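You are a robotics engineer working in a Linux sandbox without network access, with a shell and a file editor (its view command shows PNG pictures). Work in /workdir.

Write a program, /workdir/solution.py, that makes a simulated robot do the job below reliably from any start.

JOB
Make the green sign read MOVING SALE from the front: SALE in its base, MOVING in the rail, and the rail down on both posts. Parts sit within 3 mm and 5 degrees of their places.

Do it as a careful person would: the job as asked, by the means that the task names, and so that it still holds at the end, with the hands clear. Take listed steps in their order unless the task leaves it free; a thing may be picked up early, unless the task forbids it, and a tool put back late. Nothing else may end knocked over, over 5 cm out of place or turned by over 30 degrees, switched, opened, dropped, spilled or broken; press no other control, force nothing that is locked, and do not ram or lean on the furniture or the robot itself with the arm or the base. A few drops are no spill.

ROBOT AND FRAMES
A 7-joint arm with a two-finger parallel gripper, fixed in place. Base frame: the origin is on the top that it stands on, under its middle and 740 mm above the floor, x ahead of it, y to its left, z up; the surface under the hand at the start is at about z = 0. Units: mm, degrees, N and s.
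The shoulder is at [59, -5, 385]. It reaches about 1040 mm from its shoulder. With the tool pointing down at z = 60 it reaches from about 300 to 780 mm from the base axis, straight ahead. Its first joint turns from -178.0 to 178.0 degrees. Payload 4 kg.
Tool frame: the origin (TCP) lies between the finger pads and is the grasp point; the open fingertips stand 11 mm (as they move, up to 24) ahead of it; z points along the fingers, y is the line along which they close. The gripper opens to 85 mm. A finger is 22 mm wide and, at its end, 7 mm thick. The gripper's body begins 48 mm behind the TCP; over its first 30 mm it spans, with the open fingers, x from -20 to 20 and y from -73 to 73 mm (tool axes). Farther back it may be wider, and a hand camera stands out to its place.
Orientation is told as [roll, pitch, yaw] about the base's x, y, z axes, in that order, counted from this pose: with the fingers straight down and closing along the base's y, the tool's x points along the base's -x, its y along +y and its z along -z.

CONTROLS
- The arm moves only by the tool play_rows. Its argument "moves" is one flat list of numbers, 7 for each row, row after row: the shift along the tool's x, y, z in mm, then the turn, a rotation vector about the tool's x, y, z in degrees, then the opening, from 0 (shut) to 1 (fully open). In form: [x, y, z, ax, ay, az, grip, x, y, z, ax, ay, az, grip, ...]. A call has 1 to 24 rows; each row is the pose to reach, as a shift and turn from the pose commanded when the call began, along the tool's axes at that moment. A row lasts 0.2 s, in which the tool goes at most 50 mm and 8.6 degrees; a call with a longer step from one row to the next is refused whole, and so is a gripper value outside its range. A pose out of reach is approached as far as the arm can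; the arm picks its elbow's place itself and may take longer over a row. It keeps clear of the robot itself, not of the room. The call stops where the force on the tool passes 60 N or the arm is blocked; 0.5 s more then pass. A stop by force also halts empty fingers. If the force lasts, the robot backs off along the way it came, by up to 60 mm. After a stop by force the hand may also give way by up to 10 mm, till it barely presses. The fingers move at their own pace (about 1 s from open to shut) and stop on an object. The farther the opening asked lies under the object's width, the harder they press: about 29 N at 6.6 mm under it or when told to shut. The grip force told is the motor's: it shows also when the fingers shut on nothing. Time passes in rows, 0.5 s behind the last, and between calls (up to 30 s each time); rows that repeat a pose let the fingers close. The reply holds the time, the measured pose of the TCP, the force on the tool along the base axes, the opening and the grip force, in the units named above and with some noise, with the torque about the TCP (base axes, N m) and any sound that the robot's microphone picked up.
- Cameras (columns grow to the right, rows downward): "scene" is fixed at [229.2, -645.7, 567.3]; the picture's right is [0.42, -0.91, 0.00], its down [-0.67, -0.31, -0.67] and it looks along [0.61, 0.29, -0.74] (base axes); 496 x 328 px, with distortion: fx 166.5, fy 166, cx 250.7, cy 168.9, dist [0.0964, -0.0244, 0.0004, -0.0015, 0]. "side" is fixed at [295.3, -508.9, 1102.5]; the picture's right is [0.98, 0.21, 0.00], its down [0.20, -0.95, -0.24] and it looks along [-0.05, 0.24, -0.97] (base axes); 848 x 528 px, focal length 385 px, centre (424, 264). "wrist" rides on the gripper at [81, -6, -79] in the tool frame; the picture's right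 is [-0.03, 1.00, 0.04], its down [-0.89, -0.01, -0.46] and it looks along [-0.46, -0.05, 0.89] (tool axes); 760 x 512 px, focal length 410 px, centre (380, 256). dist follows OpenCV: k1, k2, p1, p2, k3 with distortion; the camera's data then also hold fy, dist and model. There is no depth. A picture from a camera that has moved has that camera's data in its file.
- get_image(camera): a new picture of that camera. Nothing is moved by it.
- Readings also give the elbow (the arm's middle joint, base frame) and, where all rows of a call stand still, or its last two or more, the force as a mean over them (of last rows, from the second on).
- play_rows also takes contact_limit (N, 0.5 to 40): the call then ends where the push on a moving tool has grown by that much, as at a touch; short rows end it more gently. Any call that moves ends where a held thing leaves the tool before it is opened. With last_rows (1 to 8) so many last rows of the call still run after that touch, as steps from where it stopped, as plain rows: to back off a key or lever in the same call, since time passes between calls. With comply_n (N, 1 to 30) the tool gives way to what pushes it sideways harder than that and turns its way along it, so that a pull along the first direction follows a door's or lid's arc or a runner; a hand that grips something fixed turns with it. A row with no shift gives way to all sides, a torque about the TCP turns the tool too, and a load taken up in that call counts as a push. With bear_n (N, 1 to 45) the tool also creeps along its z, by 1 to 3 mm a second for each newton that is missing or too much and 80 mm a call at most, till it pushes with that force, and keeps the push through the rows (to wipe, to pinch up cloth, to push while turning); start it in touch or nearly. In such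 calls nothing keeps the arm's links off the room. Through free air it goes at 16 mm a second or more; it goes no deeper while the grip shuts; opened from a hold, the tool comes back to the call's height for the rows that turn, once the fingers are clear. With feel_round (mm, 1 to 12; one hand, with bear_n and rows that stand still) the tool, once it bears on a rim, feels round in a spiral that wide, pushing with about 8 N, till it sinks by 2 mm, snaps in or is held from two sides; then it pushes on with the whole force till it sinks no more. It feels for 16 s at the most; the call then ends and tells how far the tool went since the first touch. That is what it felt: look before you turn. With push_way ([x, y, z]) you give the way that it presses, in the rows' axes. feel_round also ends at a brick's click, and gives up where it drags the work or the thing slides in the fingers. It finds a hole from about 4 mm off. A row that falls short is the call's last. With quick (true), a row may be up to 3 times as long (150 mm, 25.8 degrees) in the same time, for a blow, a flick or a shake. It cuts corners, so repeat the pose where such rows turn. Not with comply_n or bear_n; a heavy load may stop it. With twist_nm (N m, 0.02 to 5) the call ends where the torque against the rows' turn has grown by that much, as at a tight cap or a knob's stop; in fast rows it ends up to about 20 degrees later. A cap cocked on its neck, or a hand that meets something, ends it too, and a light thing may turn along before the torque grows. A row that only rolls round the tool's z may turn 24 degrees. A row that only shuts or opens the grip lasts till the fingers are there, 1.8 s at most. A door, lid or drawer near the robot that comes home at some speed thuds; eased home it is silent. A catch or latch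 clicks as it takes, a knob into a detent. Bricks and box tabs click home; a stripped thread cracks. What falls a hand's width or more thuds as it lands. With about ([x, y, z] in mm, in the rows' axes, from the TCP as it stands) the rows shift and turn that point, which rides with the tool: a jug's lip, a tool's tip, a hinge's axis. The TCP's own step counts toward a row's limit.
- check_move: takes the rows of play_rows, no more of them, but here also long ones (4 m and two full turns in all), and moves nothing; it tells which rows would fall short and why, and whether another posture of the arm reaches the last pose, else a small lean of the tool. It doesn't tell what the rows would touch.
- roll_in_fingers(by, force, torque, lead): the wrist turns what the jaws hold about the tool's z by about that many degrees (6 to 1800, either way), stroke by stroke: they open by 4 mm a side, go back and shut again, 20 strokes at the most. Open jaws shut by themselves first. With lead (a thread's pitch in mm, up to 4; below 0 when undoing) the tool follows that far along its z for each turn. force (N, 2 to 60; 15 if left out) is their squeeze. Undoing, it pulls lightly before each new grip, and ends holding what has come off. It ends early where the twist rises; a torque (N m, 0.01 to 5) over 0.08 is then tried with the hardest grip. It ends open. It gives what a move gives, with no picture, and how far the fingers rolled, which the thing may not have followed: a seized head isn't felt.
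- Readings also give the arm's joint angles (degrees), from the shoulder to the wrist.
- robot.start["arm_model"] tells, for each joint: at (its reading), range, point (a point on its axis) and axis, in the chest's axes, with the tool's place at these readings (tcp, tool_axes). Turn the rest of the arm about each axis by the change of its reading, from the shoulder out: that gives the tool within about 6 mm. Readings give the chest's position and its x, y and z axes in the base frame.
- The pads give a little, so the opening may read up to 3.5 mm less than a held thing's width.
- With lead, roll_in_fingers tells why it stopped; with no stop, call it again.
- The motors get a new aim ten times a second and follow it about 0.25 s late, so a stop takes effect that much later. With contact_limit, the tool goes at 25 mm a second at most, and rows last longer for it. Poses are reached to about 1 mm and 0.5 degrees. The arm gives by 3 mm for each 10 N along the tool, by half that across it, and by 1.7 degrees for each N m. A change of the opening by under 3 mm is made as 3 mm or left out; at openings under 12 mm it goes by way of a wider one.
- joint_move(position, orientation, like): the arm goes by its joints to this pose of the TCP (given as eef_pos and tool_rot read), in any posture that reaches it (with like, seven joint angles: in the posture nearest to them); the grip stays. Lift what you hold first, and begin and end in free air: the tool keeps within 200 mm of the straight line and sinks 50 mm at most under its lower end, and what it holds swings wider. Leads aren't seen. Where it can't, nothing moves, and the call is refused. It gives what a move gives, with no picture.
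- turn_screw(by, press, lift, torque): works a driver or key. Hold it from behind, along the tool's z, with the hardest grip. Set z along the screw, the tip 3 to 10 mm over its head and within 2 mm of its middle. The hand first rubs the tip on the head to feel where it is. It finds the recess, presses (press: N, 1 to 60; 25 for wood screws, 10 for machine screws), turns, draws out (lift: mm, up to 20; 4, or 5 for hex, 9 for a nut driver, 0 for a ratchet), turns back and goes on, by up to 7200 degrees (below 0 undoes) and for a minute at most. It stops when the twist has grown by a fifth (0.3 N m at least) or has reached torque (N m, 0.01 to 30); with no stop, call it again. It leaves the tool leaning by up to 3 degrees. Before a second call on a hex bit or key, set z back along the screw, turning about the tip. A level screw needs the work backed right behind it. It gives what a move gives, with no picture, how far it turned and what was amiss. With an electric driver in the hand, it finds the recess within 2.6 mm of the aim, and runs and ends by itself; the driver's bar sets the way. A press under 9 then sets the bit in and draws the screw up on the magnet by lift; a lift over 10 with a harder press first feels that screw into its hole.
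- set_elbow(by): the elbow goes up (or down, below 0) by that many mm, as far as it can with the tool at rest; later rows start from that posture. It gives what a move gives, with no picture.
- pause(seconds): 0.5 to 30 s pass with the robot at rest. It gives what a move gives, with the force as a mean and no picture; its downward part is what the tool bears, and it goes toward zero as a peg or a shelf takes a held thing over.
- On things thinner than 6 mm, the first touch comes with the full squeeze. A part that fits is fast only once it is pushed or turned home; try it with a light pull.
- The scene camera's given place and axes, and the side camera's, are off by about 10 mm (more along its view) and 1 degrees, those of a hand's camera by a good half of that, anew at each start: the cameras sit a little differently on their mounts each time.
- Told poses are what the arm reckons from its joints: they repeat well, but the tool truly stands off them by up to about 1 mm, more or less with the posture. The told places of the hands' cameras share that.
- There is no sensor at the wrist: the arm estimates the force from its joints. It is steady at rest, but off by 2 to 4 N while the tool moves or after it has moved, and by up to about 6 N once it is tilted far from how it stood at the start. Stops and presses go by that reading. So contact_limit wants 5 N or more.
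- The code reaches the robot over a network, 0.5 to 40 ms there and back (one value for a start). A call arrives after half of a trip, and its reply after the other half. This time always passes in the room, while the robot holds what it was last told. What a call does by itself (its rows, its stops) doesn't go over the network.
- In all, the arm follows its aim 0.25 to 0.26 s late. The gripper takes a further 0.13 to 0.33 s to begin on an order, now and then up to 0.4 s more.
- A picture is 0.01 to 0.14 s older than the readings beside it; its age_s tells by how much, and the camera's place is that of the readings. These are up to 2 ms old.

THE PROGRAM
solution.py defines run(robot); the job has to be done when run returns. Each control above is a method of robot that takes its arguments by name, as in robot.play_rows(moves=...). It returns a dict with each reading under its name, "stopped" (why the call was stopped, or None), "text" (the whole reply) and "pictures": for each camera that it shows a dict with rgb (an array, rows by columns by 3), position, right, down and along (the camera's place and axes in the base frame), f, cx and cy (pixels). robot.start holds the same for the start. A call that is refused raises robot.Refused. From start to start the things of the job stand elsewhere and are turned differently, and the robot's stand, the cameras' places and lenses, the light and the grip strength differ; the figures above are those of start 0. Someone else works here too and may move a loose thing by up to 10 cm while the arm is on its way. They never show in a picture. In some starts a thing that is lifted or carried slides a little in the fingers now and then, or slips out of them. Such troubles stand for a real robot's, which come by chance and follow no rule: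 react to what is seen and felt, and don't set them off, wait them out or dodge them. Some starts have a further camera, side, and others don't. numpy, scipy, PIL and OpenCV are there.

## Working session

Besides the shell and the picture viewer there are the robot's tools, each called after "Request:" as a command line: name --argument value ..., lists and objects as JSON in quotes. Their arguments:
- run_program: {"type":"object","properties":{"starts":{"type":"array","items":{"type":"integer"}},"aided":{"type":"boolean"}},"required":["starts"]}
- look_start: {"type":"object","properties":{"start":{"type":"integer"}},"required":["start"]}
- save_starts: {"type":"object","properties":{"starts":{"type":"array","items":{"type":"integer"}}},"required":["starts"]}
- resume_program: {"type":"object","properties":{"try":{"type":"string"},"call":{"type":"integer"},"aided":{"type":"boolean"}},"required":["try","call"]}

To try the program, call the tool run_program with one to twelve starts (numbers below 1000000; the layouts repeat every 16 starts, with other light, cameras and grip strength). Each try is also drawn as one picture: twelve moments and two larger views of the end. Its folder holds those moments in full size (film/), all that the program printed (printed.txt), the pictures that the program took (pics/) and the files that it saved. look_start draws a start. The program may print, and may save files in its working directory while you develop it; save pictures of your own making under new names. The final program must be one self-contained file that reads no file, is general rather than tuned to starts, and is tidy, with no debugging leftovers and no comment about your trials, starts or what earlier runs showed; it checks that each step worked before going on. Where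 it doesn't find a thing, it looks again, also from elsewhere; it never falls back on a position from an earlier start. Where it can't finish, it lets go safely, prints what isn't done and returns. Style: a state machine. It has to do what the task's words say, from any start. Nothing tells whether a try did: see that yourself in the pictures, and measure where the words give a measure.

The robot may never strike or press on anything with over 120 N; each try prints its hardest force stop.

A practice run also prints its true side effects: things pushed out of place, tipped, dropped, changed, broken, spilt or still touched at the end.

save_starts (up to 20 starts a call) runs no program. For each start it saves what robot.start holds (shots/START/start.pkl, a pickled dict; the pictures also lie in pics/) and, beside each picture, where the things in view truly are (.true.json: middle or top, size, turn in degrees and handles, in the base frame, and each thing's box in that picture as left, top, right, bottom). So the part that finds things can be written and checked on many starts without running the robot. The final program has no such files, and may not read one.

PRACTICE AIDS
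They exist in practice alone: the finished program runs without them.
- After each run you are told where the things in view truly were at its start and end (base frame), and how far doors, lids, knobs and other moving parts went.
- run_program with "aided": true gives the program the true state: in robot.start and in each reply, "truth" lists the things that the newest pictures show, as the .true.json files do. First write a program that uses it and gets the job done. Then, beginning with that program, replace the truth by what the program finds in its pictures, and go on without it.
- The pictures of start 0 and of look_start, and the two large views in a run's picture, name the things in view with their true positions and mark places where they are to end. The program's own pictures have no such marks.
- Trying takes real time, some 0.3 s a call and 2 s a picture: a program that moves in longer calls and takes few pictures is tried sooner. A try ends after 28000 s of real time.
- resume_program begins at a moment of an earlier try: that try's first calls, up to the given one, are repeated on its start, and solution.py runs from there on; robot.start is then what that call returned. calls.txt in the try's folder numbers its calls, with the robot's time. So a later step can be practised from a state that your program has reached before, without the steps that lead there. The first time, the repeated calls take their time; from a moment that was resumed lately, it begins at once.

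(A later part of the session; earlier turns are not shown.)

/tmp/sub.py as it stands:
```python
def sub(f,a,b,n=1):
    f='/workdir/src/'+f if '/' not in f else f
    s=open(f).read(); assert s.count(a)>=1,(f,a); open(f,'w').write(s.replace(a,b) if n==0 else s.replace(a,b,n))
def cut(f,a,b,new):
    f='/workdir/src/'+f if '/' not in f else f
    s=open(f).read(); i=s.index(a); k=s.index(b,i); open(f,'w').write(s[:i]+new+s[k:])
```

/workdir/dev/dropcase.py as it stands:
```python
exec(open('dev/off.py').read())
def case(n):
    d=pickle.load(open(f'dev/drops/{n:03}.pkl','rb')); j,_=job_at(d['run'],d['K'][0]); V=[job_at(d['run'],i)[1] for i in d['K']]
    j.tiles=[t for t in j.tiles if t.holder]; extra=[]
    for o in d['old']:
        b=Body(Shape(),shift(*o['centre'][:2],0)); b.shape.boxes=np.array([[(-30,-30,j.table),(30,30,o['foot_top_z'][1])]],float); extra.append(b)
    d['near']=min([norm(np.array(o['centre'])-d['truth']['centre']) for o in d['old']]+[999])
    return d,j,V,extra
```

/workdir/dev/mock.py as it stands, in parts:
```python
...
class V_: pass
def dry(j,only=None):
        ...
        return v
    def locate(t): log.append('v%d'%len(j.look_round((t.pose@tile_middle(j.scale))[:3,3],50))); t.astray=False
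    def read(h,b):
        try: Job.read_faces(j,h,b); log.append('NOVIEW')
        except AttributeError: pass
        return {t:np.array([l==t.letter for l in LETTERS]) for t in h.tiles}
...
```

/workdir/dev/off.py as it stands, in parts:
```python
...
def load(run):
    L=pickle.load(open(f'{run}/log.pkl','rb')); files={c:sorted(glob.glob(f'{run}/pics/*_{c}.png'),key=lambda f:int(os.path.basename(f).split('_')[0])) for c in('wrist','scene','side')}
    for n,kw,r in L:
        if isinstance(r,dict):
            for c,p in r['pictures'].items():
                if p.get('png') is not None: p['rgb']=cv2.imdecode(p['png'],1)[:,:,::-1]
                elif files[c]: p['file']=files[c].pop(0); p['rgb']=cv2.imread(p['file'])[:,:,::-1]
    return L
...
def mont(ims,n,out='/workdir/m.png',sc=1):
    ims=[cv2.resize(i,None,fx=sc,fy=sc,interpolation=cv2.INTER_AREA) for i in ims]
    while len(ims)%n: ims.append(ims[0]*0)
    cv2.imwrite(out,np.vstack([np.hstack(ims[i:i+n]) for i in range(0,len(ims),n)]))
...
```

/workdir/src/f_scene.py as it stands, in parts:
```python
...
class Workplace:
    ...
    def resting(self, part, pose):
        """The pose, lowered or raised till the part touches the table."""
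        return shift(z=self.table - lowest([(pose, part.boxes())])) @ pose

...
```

```bash
cd /workdir && python3 - <<'E'
exec(open('/tmp/sub.py').read())
sub('/workdir/dev/mock.py',"def locate(t): log","def locate(t): t.pose=j.resting(t,t.pose); log")
E
time python3 dev/mock.py drops 2>&1 | grep -v "^The sign" | cut -c1-170 | grep -v "0 {}$" | tail -60
```

```text
5 PARK A7 v4 PARK A9 v4 A0 {('PARK_TILE', 'rows', 'hand'): 0}
2 PARK L8 v4 PARK L9 v4 L0 {('PARK_TILE', 'rows', 'hand'): 0}
9 PARK S5 v4 PARK S10 v4 S0 {('PARK_TILE', 'rows', 'hand'): -1}
15 PARK M7 v4 PARK M10 v4 M0 {('PARK_TILE', 'rows', 'hand'): 0}
10 PARK S6 v4 PARK S10 v4 S0 {('PARK_TILE', 'rows', 'hand'): -1}
22 PARK M5 v4 PARK M10 v4 M0 {('PARK_TILE', 'rows', 'hand'): 0}
29 PARK E8 v4 PARK E10 v4 E0 {('PARK_TILE', 'rows', 'hand'): -2}
23 PARK M6 v4 PARK M9 v4 M0 {('PARK_TILE', 'rows', 'hand'): 0}
24 M1 {}
31 PARK E7 v4 PARK E10 v4 E0 {('PARK_TILE', 'rows', 'hand'): 0}
32 PARK E16 v4 E0 {('FETCH_TILE', 'jm', 'hand'): -1, ('PARK_TILE', 'jm', 'load'): 2, ('PARK_TILE', 'jm', 'hand'): -2}
36 PARK M13 v4 PARK M10 v4 M0 {('PARK_TILE', 'rows', 'hand'): 0}
38 PARK M6 v4 PARK M10 v4 M0 {('PARK_TILE', 'rows', 'hand'): 0}
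43 PARK S6 v4 PARK S10 v4 S0 {('PARK_TILE', 'rows', 'hand'): 0}
44 S1 {}
40 PARK S6 v4 PARK S10 v4 S0 {('PARK_TILE', 'rows', 'hand'): 0}
46 PARK M7 v4 PARK M9 v4 M0 {('PARK_TILE', 'rows', 'hand'): 0}
41 PARK S6 v4 PARK S10 v4 S0 {('PARK_TILE', 'rows', 'hand'): 0}
53 PARK S8 v4 PARK S10 v4 S0 {('PARK_TILE', 'rows', 'hand'): -1}
50 PARK M8 v4 PARK M9 v4 M0 {('PARK_TILE', 'rows', 'hand'): 0}
63 PARK M11 v4 PARK M10 v4 M0 {('PARK_TILE', 'rows', 'hand'): 0}
59 PARK M5 v4 PARK M9 v4 M0 {('PARK_TILE', 'rows', 'hand'): 0}
FETCH_TILE: the letter M is out of reach
61 the letter M is out of reach {}
64 PARK M5 v4 PARK M9 v4 M0 {('PARK_TILE', 'rows', 'hand'): 0}
62 PARK M11 v4 PARK M10 v4 M0 {('PARK_TILE', 'rows', 'hand'): -1}
real	2m14.991s
user	4m21.308s
sys	0m1.579s
```

Request:
run_program --starts '[10,13,35,15,33,36,38,39,40,41]' --aided true

```text
start 10: the program ran to its end; ended at 1123 s after 570 calls; force stops 0; side effects: none; picture: runs/018_start10/film.png
truly, at the start (base frame, mm): sign rail middle [337.0, -131.0, 4.0], turned -31.0 degrees; letter tile middle [819.0, -109.0, 38.0], turned 131.0 degrees; letter tile middle [291.0, 382.0, 38.0], turned 135.0 degrees; letter tile middle [166.0, 214.0, 38.0], turned 143.0 degrees; letter tile middle [634.0, -301.0, 38.0], turned 122.0 degrees; letter tile middle [336.0, 338.0, 38.0], turned 135.0 degrees; letter tile middle [216.0, 176.0, 38.0], turned 147.0 degrees; letter tile middle [600.0, -248.0, 38.0], turned 122.0 degrees; letter tile middle [860.0, -156.0, 38.0], turned -52.0 degrees; letter tile middle [777.0, -62.0, 38.0], turned 133.0 degrees; letter tile middle [247.0, 426.0, 38.0], turned -44.0 degrees; sign base middle [474.0, 30.0, 59.0], turned -38.0 degrees; tile rack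 middle [819.0, -109.0, 4.0], turned -49.0 degrees; tile rack middle [617.0, -275.0, 4.0], turned -58.0 degrees; tile rack middle [191.0, 195.0, 4.0], turned -37.0 degrees
truly, at the end (base frame, mm): sign rail middle [474.0, 31.0, 103.0], turned -38.0 degrees; letter tile middle [411.0, 79.0, 45.0], turned -38.0 degrees; letter tile middle [453.0, 47.0, 45.0], turned -38.0 degrees; letter tile middle [495.0, 14.0, 45.0], turned -38.0 degrees; letter tile middle [537.0, -18.0, 45.0], turned -38.0 degrees; letter tile middle [368.0, 113.0, 137.0], turned -38.0 degrees; letter tile middle [410.0, 80.0, 137.0], turned -38.0 degrees; letter tile middle [453.0, 47.0, 137.0], turned -38.0 degrees; letter tile middle [495.0, 14.0, 137.0], turned -38.0 degrees; letter tile middle [537.0, -18.0, 137.0], turned -38.0 degrees; letter tile middle [579.0, -50.0, 137.0], turned -38.0 degrees; sign base middle [474.0, 30.0, 59.0], turned -38.0 degrees; tile rack middle [191.0, 195.0, 4.0], turned -37.0 degrees
SEAT_TILE: the arm did not arrive (stopped in row 3: the held thing left the tool; the commanded pose is now the measured one)
PARK_TILE: the arm did not arrive (the held thing left the tool; the commanded pose is now the measured one)
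The sign reads MOVING SALE.
real 1334 s cpu 128 s

start 13: the program ran to its end; ended at 701 s after 389 calls; force stops 0; side effects: none; picture: runs/018_start13/film.png
truly, at the start (base frame, mm): sign rail middle [184.0, 200.0, 7.0], turned -92.0 degrees; letter tile middle [393.0, -108.0, 43.0], turned 84.0 degrees; letter tile middle [464.0, 572.0, 43.0], turned 102.0 degrees; letter tile middle [218.0, 638.0, 43.0], turned 72.0 degrees; letter tile middle [262.0, -123.0, 43.0], turned 68.0 degrees; letter tile middle [478.0, 508.0, 43.0], turned 102.0 degrees; letter tile middle [197.0, 576.0, 43.0], turned 72.0 degrees; letter tile middle [289.0, -64.0, 43.0], turned 65.0 degrees; letter tile middle [386.0, -173.0, 43.0], turned 84.0 degrees; letter tile middle [401.0, -43.0, 43.0], turned 84.0 degrees; letter tile middle [450.0, 636.0, 43.0], turned -81.0 degrees; sign base middle [317.0, 254.0, 65.0], turned -93.0 degrees; tile rack middle [464.0, 572.0, 7.0], turned -78.0 degrees
truly, at the end (base frame, mm): sign rail middle [317.0, 254.0, 110.0], turned -93.0 degrees; letter tile middle [322.0, 337.0, 50.0], turned -93.0 degrees; letter tile middle [319.0, 281.0, 50.0], turned -93.0 degrees; letter tile middle [316.0, 226.0, 50.0], turned -93.0 degrees; letter tile middle [313.0, 171.0, 50.0], turned -93.0 degrees; letter tile middle [324.0, 392.0, 146.0], turned -93.0 degrees; letter tile middle [321.0, 337.0, 146.0], turned -93.0 degrees; letter tile middle [318.0, 282.0, 146.0], turned -93.0 degrees; letter tile middle [315.0, 226.0, 146.0], turned -93.0 degrees; letter tile middle [312.0, 171.0, 146.0], turned -93.0 degrees; letter tile middle [309.0, 116.0, 146.0], turned -93.0 degrees; sign base middle [317.0, 254.0,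 65.0], turned -93.0 degrees; tile rack middle [275.0, -93.0, 7.0], turned -115.0 degrees
The sign reads MOVING SALE.
real 894 s cpu 54 s

start 35: the program ran to its end; ended at 548 s after 330 calls; force stops 0; side effects: none; picture: runs/018_start35/film.png
truly, at the start (base frame, mm): sign rail middle [298.0, 8.0, 9.0], turned -141.0 degrees; letter tile middle [197.0, -362.0, 44.0], turned 9.0 degrees; letter tile middle [651.0, -10.0, 44.0], turned 43.0 degrees; letter tile middle [622.0, 198.0, 44.0], turned 38.0 degrees; letter tile middle [61.0, -248.0, 44.0], turned 1.0 degrees; letter tile middle [605.0, -52.0, 44.0], turned 43.0 degrees; letter tile middle [572.0, 159.0, 44.0], turned 41.0 degrees; letter tile middle [124.0, -247.0, 44.0], turned 1.0 degrees; letter tile middle [135.0, -372.0, 44.0], turned 9.0 degrees; letter tile middle [259.0, -352.0, 44.0], turned 5.0 degrees; letter tile middle [697.0, 33.0, 44.0], turned 43.0 degrees; tile rack middle [597.0, 178.0, 9.0], turned -142.0 degrees
truly, at the end (base frame, mm): sign rail middle [363.0, -101.0, 108.0], turned -132.0 degrees; letter tile middle [417.0, -42.0, 51.0], turned -133.0 degrees; letter tile middle [381.0, -81.0, 51.0], turned -132.0 degrees; letter tile middle [345.0, -120.0, 51.0], turned -132.0 degrees; letter tile middle [309.0, -159.0, 51.0], turned -132.0 degrees; letter tile middle [453.0, -3.0, 142.0], turned -133.0 degrees; letter tile middle [417.0, -42.0, 142.0], turned -133.0 degrees; letter tile middle [381.0, -81.0, 142.0], turned -133.0 degrees; letter tile middle [345.0, -120.0, 142.0], turned -133.0 degrees; letter tile middle [309.0, -160.0, 142.0], turned -132.0 degrees; letter tile middle [274.0, -199.0, 142.0], turned -133.0 degrees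; sign base middle [363.0, -100.0, 65.0], turned -132.0 degrees; tile rack middle [92.0, -248.0, 9.0], turned -179.0 degrees; tile rack middle [197.0, -362.0, 9.0], turned -171.0 degrees; tile rack middle [651.0, -10.0, 9.0], turned -137.0 degrees
The sign reads MOVING SALE.
real 737 s cpu 21 s

start 15: the program ran to its end; ended at 591 s after 359 calls; force stops 0; side effects: none; picture: runs/018_start15/film.png
truly, at the start (base frame, mm): sign rail middle [204.0, 288.0, 8.0], turned -87.0 degrees; letter tile middle [470.0, -101.0, 42.0], turned 79.0 degrees; letter tile middle [409.0, 588.0, 42.0], turned 60.0 degrees; letter tile middle [249.0, 609.0, 42.0], turned 116.0 degrees; letter tile middle [283.0, -126.0, 42.0], turned 89.0 degrees; letter tile middle [378.0, 533.0, 42.0], turned 60.0 degrees; letter tile middle [273.0, 550.0, 42.0], turned 112.0 degrees; letter tile middle [284.0, -63.0, 42.0], turned 89.0 degrees; letter tile middle [458.0, -163.0, 42.0], turned 79.0 degrees; letter tile middle [482.0, -38.0, 42.0], turned 79.0 degrees; letter tile middle [441.0, 643.0, 42.0], turned 60.0 degrees; sign base middle [350.0, 250.0, 64.0], turned -96.0 degrees; tile rack middle [409.0, 588.0, 8.0], turned -120.0 degrees; tile rack middle [261.0, 579.0, 8.0], turned -68.0 degrees
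truly, at the end (base frame, mm): sign rail middle [350.0, 250.0, 108.0], turned -96.0 degrees; letter tile middle [359.0, 330.0, 50.0], turned -96.0 degrees; letter tile middle [353.0, 277.0, 50.0], turned -97.0 degrees; letter tile middle [347.0, 223.0, 50.0], turned -96.0 degrees; letter tile middle [342.0, 170.0, 50.0], turned -97.0 degrees; letter tile middle [365.0, 384.0, 142.0], turned -96.0 degrees; letter tile middle [358.0, 330.0, 142.0], turned -97.0 degrees; letter tile middle [353.0, 277.0, 142.0], turned -97.0 degrees; letter tile middle [347.0, 224.0, 142.0], turned -96.0 degrees; letter tile middle [341.0, 170.0, 142.0], turned -96.0 degrees; letter tile middle [335.0, 117.0, 142.0], turned -96.0 degrees; sign base middle [350.0, 250.0, 64.0], turned -96.0 degrees; tile rack middle [261.0, 579.0, 8.0], turned -68.0 degrees
The sign reads MOVING SALE.
real 779 s cpu 37 s

start 33: the program ran to its end; ended at 1164 s after 607 calls; force stops 0; side effects: none; picture: runs/018_start33/film.png
truly, at the start (base frame, mm): sign rail middle [295.0, 36.0, 4.0], turned -148.0 degrees; letter tile middle [212.0, -403.0, 39.0], turned 53.0 degrees; letter tile middle [711.0, -13.0, 39.0], turned 38.0 degrees; letter tile middle [598.0, 249.0, 39.0], turned 64.0 degrees; letter tile middle [40.0, -240.0, 39.0], turned 42.0 degrees; letter tile middle [660.0, -53.0, 39.0], turned 38.0 degrees; letter tile middle [569.0, 190.0, 39.0], turned 64.0 degrees; letter tile middle [88.0, -196.0, 39.0], turned -137.0 degrees; letter tile middle [172.0, -455.0, 39.0], turned -128.0 degrees; letter tile middle [251.0, -351.0, 39.0], turned 52.0 degrees; letter tile middle [762.0, 28.0, 39.0], turned 38.0 degrees; tile rack middle [584.0, 219.0, 4.0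], turned -116.0 degrees
truly, at the end (base frame, mm): sign rail middle [405.0, -84.0, 106.0], turned -141.0 degrees; letter tile middle [469.0, -31.0, 47.0], turned -141.0 degrees; letter tile middle [426.0, -67.0, 47.0], turned -141.0 degrees; letter tile middle [384.0, -101.0, 47.0], turned -140.0 degrees; letter tile middle [341.0, -136.0, 47.0], turned -141.0 degrees; letter tile middle [512.0, 4.0, 142.0], turned -141.0 degrees; letter tile middle [469.0, -31.0, 142.0], turned -141.0 degrees; letter tile middle [426.0, -66.0, 142.0], turned -141.0 degrees; letter tile middle [383.0, -101.0, 142.0], turned -140.0 degrees; letter tile middle [341.0, -136.0, 142.0], turned -141.0 degrees; letter tile middle [298.0, -171.0, 142.0], turned -141.0 degrees; sign base middle [405.0, -84.0, 61.0], turned -141.0 degrees; tile rack middle [584.0, 219.0, 4.0], turned -116.0 degrees; tile rack middle [711.0, -13.0, 4.0], turned -142.0 degrees; tile rack middle [64.0, -218.0, 4.0], turned -138.0 degrees
SEAT_TILE: the arm did not arrive (the held thing left the tool; the commanded pose is now the measured one)
FETCH_TILE: the arm did not arrive (stopped in row 3: the held thing left the tool; the commanded pose is now the measured one)
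FETCH_TILE: the arm did not arrive (stopped in row 3: the held thing left the tool; the commanded pose is now the measured one)
The sign reads MOVING SALE.
real 1388 s cpu 150 s

start 36: the program ran to its end; ended at 636 s after 360 calls; force stops 0; side effects: none; picture: runs/018_start36/film.png
truly, at the start (base frame, mm): sign rail middle [326.0, -59.0, 6.0], turned -45.0 degrees; letter tile middle [769.0, -141.0, 40.0], turned 155.0 degrees; letter tile middle [323.0, 312.0, 40.0], turned 147.0 degrees; letter tile middle [143.0, 250.0, 40.0], turned 180.0 degrees; letter tile middle [573.0, -267.0, 40.0], turned 119.0 degrees; letter tile middle [377.0, 278.0, 40.0], turned 147.0 degrees; letter tile middle [207.0, 249.0, 40.0], turned 180.0 degrees; letter tile middle [543.0, -211.0, 40.0], turned 119.0 degrees; letter tile middle [829.0, -163.0, 40.0], turned 159.0 degrees; letter tile middle [710.0, -119.0, 40.0], turned 159.0 degrees; letter tile middle [270.0, 346.0, 40.0], turned 147.0 degrees; tile rack middle [323.0, 312.0, 6.0], turned -33.0 degrees; sign base middle [408.0, 46.0, 62.0], turned -45.0 degrees; tile rack middle [175.0, 250.0, 6.0], turned 0.0 degrees
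truly, at the end (base frame, mm): sign rail middle [408.0, 46.0, 106.0], turned -45.0 degrees; letter tile middle [350.0, 103.0, 48.0], turned -45.0 degrees; letter tile middle [389.0, 65.0, 48.0], turned -45.0 degrees; letter tile middle [427.0, 27.0, 48.0], turned -45.0 degrees; letter tile middle [465.0, -10.0, 48.0], turned -44.0 degrees; letter tile middle [312.0, 141.0, 140.0], turned -44.0 degrees; letter tile middle [351.0, 102.0, 140.0], turned -45.0 degrees; letter tile middle [389.0, 65.0, 140.0], turned -45.0 degrees; letter tile middle [427.0, 27.0, 140.0], turned -44.0 degrees; letter tile middle [465.0, -10.0, 140.0], turned -45.0 degrees; letter tile middle [504.0, -48.0, 140.0], turned -44.0 degrees; sign base middle [408.0, 46.0, 62.0], turned -45.0 degrees; tile rack middle [323.0, 312.0, 6.0], turned -33.0 degrees; tile rack middle [175.0, 250.0, 6.0], turned 0.0 degrees; tile rack middle [558.0, -239.0, 6.0], turned -61.0 degrees
The sign reads MOVING SALE.
real 823 s cpu 38 s

start 38: the program ran to its end; ended at 540 s after 325 calls; force stops 0; side effects: none; picture: runs/018_start38/film.png
truly, at the start (base frame, mm): sign rail middle [301.0, 48.0, 5.0], turned -136.0 degrees; letter tile middle [184.0, -402.0, 41.0], turned 3.0 degrees; letter tile middle [702.0, 42.0, 41.0], turned 23.0 degrees; letter tile middle [614.0, 254.0, 41.0], turned 41.0 degrees; letter tile middle [98.0, -253.0, 41.0], turned 76.0 degrees; letter tile middle [641.0, 16.0, 41.0], turned 23.0 degrees; letter tile middle [564.0, 211.0, 41.0], turned 41.0 degrees; letter tile middle [113.0, -189.0, 41.0], turned 76.0 degrees; letter tile middle [119.0, -405.0, 41.0], turned 3.0 degrees; letter tile middle [250.0, -399.0, 41.0], turned 4.0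 degrees; letter tile middle [762.0, 68.0, 41.0], turned 23.0 degrees; sign base middle [402.0, -58.0, 63.0], turned -135.0 degrees; tile rack middle [184.0, -402.0, 5.0], turned -177.0 degrees; tile rack middle [105.0, -221.0, 5.0], turned -104.0 degrees
truly, at the end (base frame, mm): sign rail middle [403.0, -58.0, 109.0], turned -135.0 degrees; letter tile middle [462.0, 1.0, 49.0], turned -135.0 degrees; letter tile middle [423.0, -38.0, 49.0], turned -135.0 degrees; letter tile middle [383.0, -78.0, 49.0], turned -135.0 degrees; letter tile middle [344.0, -118.0, 49.0], turned -135.0 degrees; letter tile middle [501.0, 41.0, 145.0], turned -135.0 degrees; letter tile middle [462.0, 1.0, 145.0], turned -135.0 degrees; letter tile middle [422.0, -38.0, 145.0], turned -135.0 degrees; letter tile middle [383.0, -78.0, 145.0], turned -135.0 degrees; letter tile middle [344.0, -118.0, 145.0], turned -135.0 degrees; letter tile middle [305.0, -157.0, 145.0], turned -135.0 degrees; sign base middle [402.0, -58.0, 63.0], turned -135.0 degrees
The sign reads MOVING SALE.
real 713 s cpu 20 s

start 39: the program ran to its end; ended at 551 s after 326 calls; force stops 0; side effects: none; picture: runs/018_start39/film.png
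truly, at the start (base frame, mm): sign rail middle [324.0, 163.0, 9.0], turned -136.0 degrees; letter tile middle [429.0, -189.0, 45.0], turned 57.0 degrees; letter tile middle [708.0, 300.0, 45.0], turned 43.0 degrees; letter tile middle [557.0, 419.0, 45.0], turned 78.0 degrees; letter tile middle [232.0, -208.0, 45.0], turned 56.0 degrees; letter tile middle [660.0, 255.0, 45.0], turned 43.0 degrees; letter tile middle [544.0, 354.0, 45.0], turned 78.0 degrees; letter tile middle [269.0, -154.0, 45.0], turned 53.0 degrees; letter tile middle [393.0, -244.0, 45.0], turned 57.0 degrees; letter tile middle [464.0, -133.0, 45.0], turned 57.0 degrees; letter tile middle [755.0, 346.0, 45.0], turned 43.0 degrees; tile rack middle [429.0, -189.0, 9.0], turned -123.0 degrees; sign base middle [441.0, 75.0, 67.0], turned -129.0 degrees; tile rack middle [251.0, -181.0, 9.0], turned -124.0 degrees
truly, at the end (base frame, mm): sign rail middle [440.0, 75.0, 112.0], turned -129.0 degrees; letter tile middle [493.0, 140.0, 53.0], turned -129.0 degrees; letter tile middle [458.0, 97.0, 53.0], turned -129.0 degrees; letter tile middle [423.0, 53.0, 53.0], turned -129.0 degrees; letter tile middle [388.0, 10.0, 53.0], turned -129.0 degrees; letter tile middle [527.0, 184.0, 148.0], turned -129.0 degrees; letter tile middle [493.0, 140.0, 148.0], turned -129.0 degrees; letter tile middle [458.0, 97.0, 148.0], turned -129.0 degrees; letter tile middle [423.0, 54.0, 148.0], turned -129.0 degrees; letter tile middle [389.0, 10.0, 148.0], turned -129.0 degrees; letter tile middle [353.0, -34.0, 148.0], turned -129.0 degrees; sign base middle [441.0, 75.0, 67.0], turned -129.0 degrees; tile rack middle [429.0, -189.0, 9.0], turned -123.0 degrees; tile rack middle [551.0, 386.0,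 9.0], turned -102.0 degrees; tile rack middle [251.0, -181.0, 9.0], turned -124.0 degrees
The sign reads MOVING SALE.
real 708 s cpu 19 s

start 40: the program ran to its end; ended at 501 s after 297 calls; force stops 0; side effects: none; picture: runs/018_start40/film.png
truly, at the start (base frame, mm): sign rail middle [383.0, 175.0, 8.0], turned -130.0 degrees; letter tile middle [400.0, -203.0, 42.0], turned 65.0 degrees; letter tile middle [704.0, 292.0, 42.0], turned 34.0 degrees; letter tile middle [642.0, 413.0, 42.0], turned 35.0 degrees; letter tile middle [209.0, -190.0, 42.0], turned 48.0 degrees; letter tile middle [652.0, 256.0, 42.0], turned 34.0 degrees; letter tile middle [590.0, 377.0, 42.0], turned 35.0 degrees; letter tile middle [252.0, -142.0, 42.0], turned 45.0 degrees; letter tile middle [373.0, -261.0, 42.0], turned 67.0 degrees; letter tile middle [427.0, -146.0, 42.0], turned 69.0 degrees; letter tile middle [757.0, 328.0, 42.0], turned 34.0 degrees; tile rack middle [616.0, 395.0, 8.0], turned -145.0 degrees; sign base middle [453.0, 67.0, 64.0], turned -134.0 degrees; tile rack middle [704.0, 292.0, 8.0], turned -146.0 degrees
truly, at the end (base frame, mm): sign rail middle [453.0, 67.0, 108.0], turned -134.0 degrees; letter tile middle [509.0, 125.0, 50.0], turned -134.0 degrees; letter tile middle [472.0, 86.0, 50.0], turned -134.0 degrees; letter tile middle [434.0, 48.0, 50.0], turned -134.0 degrees; letter tile middle [397.0, 9.0, 50.0], turned -134.0 degrees; letter tile middle [547.0, 163.0, 142.0], turned -134.0 degrees; letter tile middle [509.0, 125.0, 142.0], turned -135.0 degrees; letter tile middle [472.0, 87.0, 142.0], turned -134.0 degrees; letter tile middle [434.0, 48.0, 142.0], turned -134.0 degrees; letter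 tile middle [397.0, 10.0, 142.0], turned -134.0 degrees; letter tile middle [359.0, -29.0, 142.0], turned -134.0 degrees; sign base middle [453.0, 67.0, 64.0], turned -134.0 degrees; tile rack middle [400.0, -203.0, 8.0], turned -115.0 degrees; tile rack middle [704.0, 292.0, 8.0], turned -146.0 degrees; tile rack middle [230.0, -166.0, 8.0], turned -132.0 degrees
The sign reads MOVING SALE.
real 650 s cpu 20 s

start 41: the program ran to its end; ended at 571 s after 330 calls; force stops 0; side effects: none; picture: runs/018_start41/film.png
truly, at the start (base frame, mm): sign rail middle [306.0, 99.0, 7.0], turned 52.0 degrees; letter tile middle [114.0, -426.0, 41.0], turned 47.0 degrees; letter tile middle [599.0, 84.0, 41.0], turned 53.0 degrees; letter tile middle [577.0, 205.0, 41.0], turned 50.0 degrees; letter tile middle [-3.0, -258.0, 41.0], turned 47.0 degrees; letter tile middle [561.0, 34.0, 41.0], turned 53.0 degrees; letter tile middle [537.0, 157.0, 41.0], turned 50.0 degrees; letter tile middle [40.0, -212.0, 41.0], turned 47.0 degrees; letter tile middle [71.0, -473.0, 41.0], turned 47.0 degrees; letter tile middle [157.0, -380.0, 41.0], turned 47.0 degrees; letter tile middle [638.0, 134.0, 41.0], turned 49.0 degrees; tile rack middle [557.0, 181.0, 7.0], turned -130.0 degrees; tile rack middle [599.0, 84.0, 7.0], turned -127.0 degrees
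truly, at the end (base frame, mm): sign rail middle [333.0, -111.0, 106.0], turned 47.0 degrees; letter tile middle [387.0, -52.0, 49.0], turned -133.0 degrees; letter tile middle [351.0, -92.0, 49.0], turned -133.0 degrees; letter tile middle [314.0, -131.0, 49.0], turned -133.0 degrees; letter tile middle [278.0, -170.0, 49.0], turned -133.0 degrees; letter tile middle [424.0, -14.0, 141.0], turned -133.0 degrees; letter tile middle [387.0, -53.0, 141.0], turned -133.0 degrees; letter tile middle [351.0, -92.0, 141.0], turned -133.0 degrees; letter tile middle [315.0, -131.0, 141.0], turned -133.0 degrees; letter tile middle [278.0, -170.0, 141.0], turned -133.0 degrees; letter tile middle [242.0, -209.0, 141.0], turned -133.0 degrees; sign base middle [332.0, -111.0, 63.0], turned -133.0 degrees; tile rack middle [18.0, -235.0, 7.0], turned -133.0 degrees; tile rack middle [599.0, 84.0, 7.0], turned -127.0 degrees
The sign reads MOVING SALE.
real 740 s cpu 20 s
```

View /workdir/runs/018_start41/film.png

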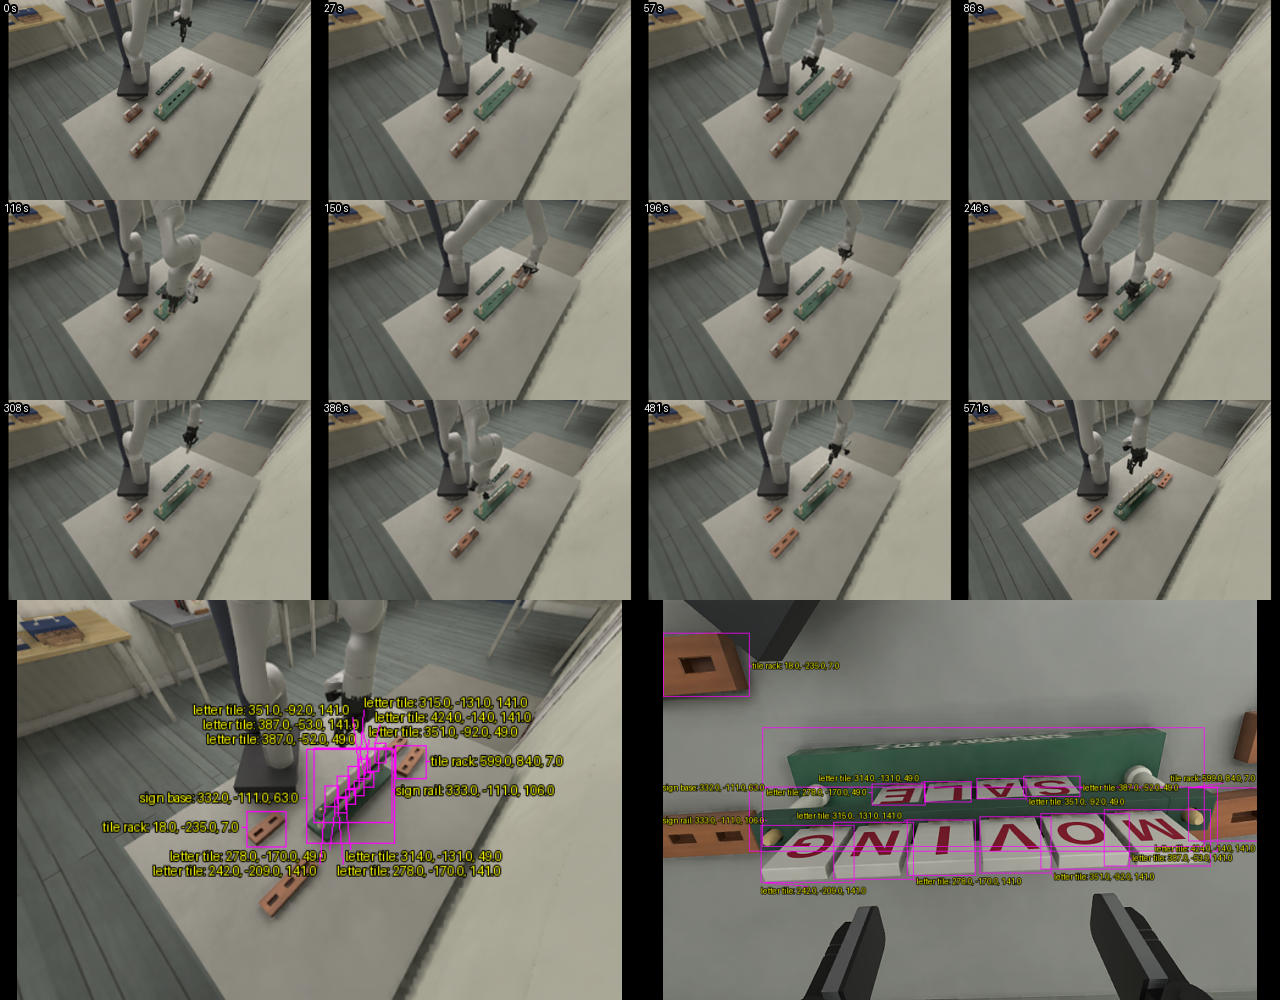

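```bash
cd /workdir && python3 - <<'E'
import json,glob
for s in range(60):
    T={}
    for f in glob.glob(f'shots/{s}/**/*.true.json',recursive=True):
        d=json.load(open(f))
        for t in (d if isinstance(d,list) else d.get('things',[])):
            T[t['name']]=t
    r,b=T.get('sign rail'),T.get('sign base')
    print(s,s%16, r and r.get('turn',r.get('yaw')), b and b.get('turn',b.get('yaw')), end=' | ')
print(r)
E
ls runs/018_start41/pics | tail -5
```

```text
0 0 -87.0 -92.0 | 1 1 -148.0 -141.0 | 2 2 -141.0 -130.0 | 3 3 -141.0 -132.0 | 4 4 -45.0 -45.0 | 5 5 60.0 -129.0 | 6 6 -136.0 None | 7 7 -136.0 -129.0 | 8 8 -130.0 -134.0 | 9 9 52.0 None | 10 10 -31.0 -38.0 | 11 11 -91.0 -91.0 | 12 12 -48.0 -42.0 | 13 13 -92.0 -93.0 | 14 14 -96.0 -102.0 | 15 15 -87.0 -96.0 | 16 0 -87.0 None | 17 1 -148.0 -141.0 | 18 2 -141.0 -130.0 | 19 3 -141.0 -132.0 | 20 4 -45.0 -45.0 | 21 5 60.0 -129.0 | 22 6 -136.0 None | 23 7 -136.0 None | 24 8 -130.0 -134.0 | 25 9 52.0 -133.0 | 26 10 -31.0 -38.0 | 27 11 -91.0 -91.0 | 28 12 -48.0 -42.0 | 29 13 -92.0 -93.0 | 30 14 -96.0 -102.0 | 31 15 -87.0 -96.0 | 32 0 -87.0 None | 33 1 -148.0 None | 34 2 -141.0 -130.0 | 35 3 -141.0 None | 36 4 -45.0 -45.0 | 37 5 60.0 -129.0 | 38 6 -136.0 -135.0 | 39 7 -136.0 -129.0 | 40 8 -130.0 -134.0 | 41 9 52.0 None | 42 10 -31.0 -38.0 | 43 11 -91.0 -91.0 | 44 12 -48.0 -42.0 | 45 13 -92.0 -93.0 | 46 14 -96.0 -102.0 | 47 15 -87.0 -96.0 | 48 0 -87.0 -92.0 | 49 1 -148.0 -141.0 | 50 2 -141.0 -130.0 | 51 3 -141.0 -132.0 | 52 4 -45.0 -45.0 | 53 5 60.0 -129.0 | 54 6 -136.0 -135.0 | 55 7 -136.0 -129.0 | 56 8 -130.0 -134.0 | 57 9 52.0 -133.0 | 58 10 -31.0 -38.0 | 59 11 -91.0 -91.0 | {'name': 'sign rail', 'centre': [89.0, 339.0, 9.0], 'size': [418.0, 34.0, 22.0], 'yaw': -91.0, 'tilt': 0, 'foot_top_z': [-2.0, 20.0], 'box':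 [278, 217, 428, 303]}
360_wrist.png
371_wrist.json
371_wrist.png
373_wrist.json
373_wrist.png
```

```bash
cd /workdir && for r in 41 40; do grep -n "FIND_FRONT\|INSPECT\|front\|FETCH_RAIL\|SEAT_RAIL" runs/018_start$r/notes.txt | tr '\n' ';'; echo; ls runs/018_start$r/pics/*wrist.png | xargs -n1 basename | tr '\n' ' ' | sed 's/_wrist.png//g'; echo; done
```

```text
6:20 FIND_FRONT 33.1;7:29 front 0.892 [0.   0.52] 0.951 -3.039 [ 96.09   0.61 -84.95] 401.0;135:297 INSPECT 515.9;140:306 FETCH_RAIL 532.3;144:319 SEAT_RAIL 551.5;146:324 INSPECT 562.5;
000 005 008 012 016 020 025 030 037 043 050 056 058 065 071 081 088 093 098 107 114 120 125 134 141 146 152 159 166 170 176 186 191 197 205 211 217 222 230 236 243 248 257 263 270 275 283 289 294 300 307 313 319 324 332 338 343 347 351 356 360 371 373 
6:20 FIND_FRONT 32.8;7:27 front 0.908 [0.   0.53] 0.96 -2.874 [ 84.14   1.33 -76.37] 445.9;128:267 INSPECT 454.8;133:273 FETCH_RAIL 464.0;137:286 SEAT_RAIL 481.7;139:291 INSPECT 492.3;
000 005 008 012 015 019 024 028 034 039 044 051 053 059 065 073 080 085 091 100 107 113 119 127 134 140 145 153 160 164 170 178 185 190 196 204 210 216 221 229 235 241 246 254 260 264 270 276 283 288 294 301 308 312 314 317 323 327 337 339 
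```

```bash
cd /workdir && python3 - <<'E'
exec(open('dev/off.py').read())
P=lambda r,n:cv2.imread(f'runs/018_start{r}/pics/{n:03d}_wrist.png')
mont([P(41,30),P(41,37),P(41,373),P(40,339),P(40,28),P(40,34)],2)
E
```

```text
(no output)
```

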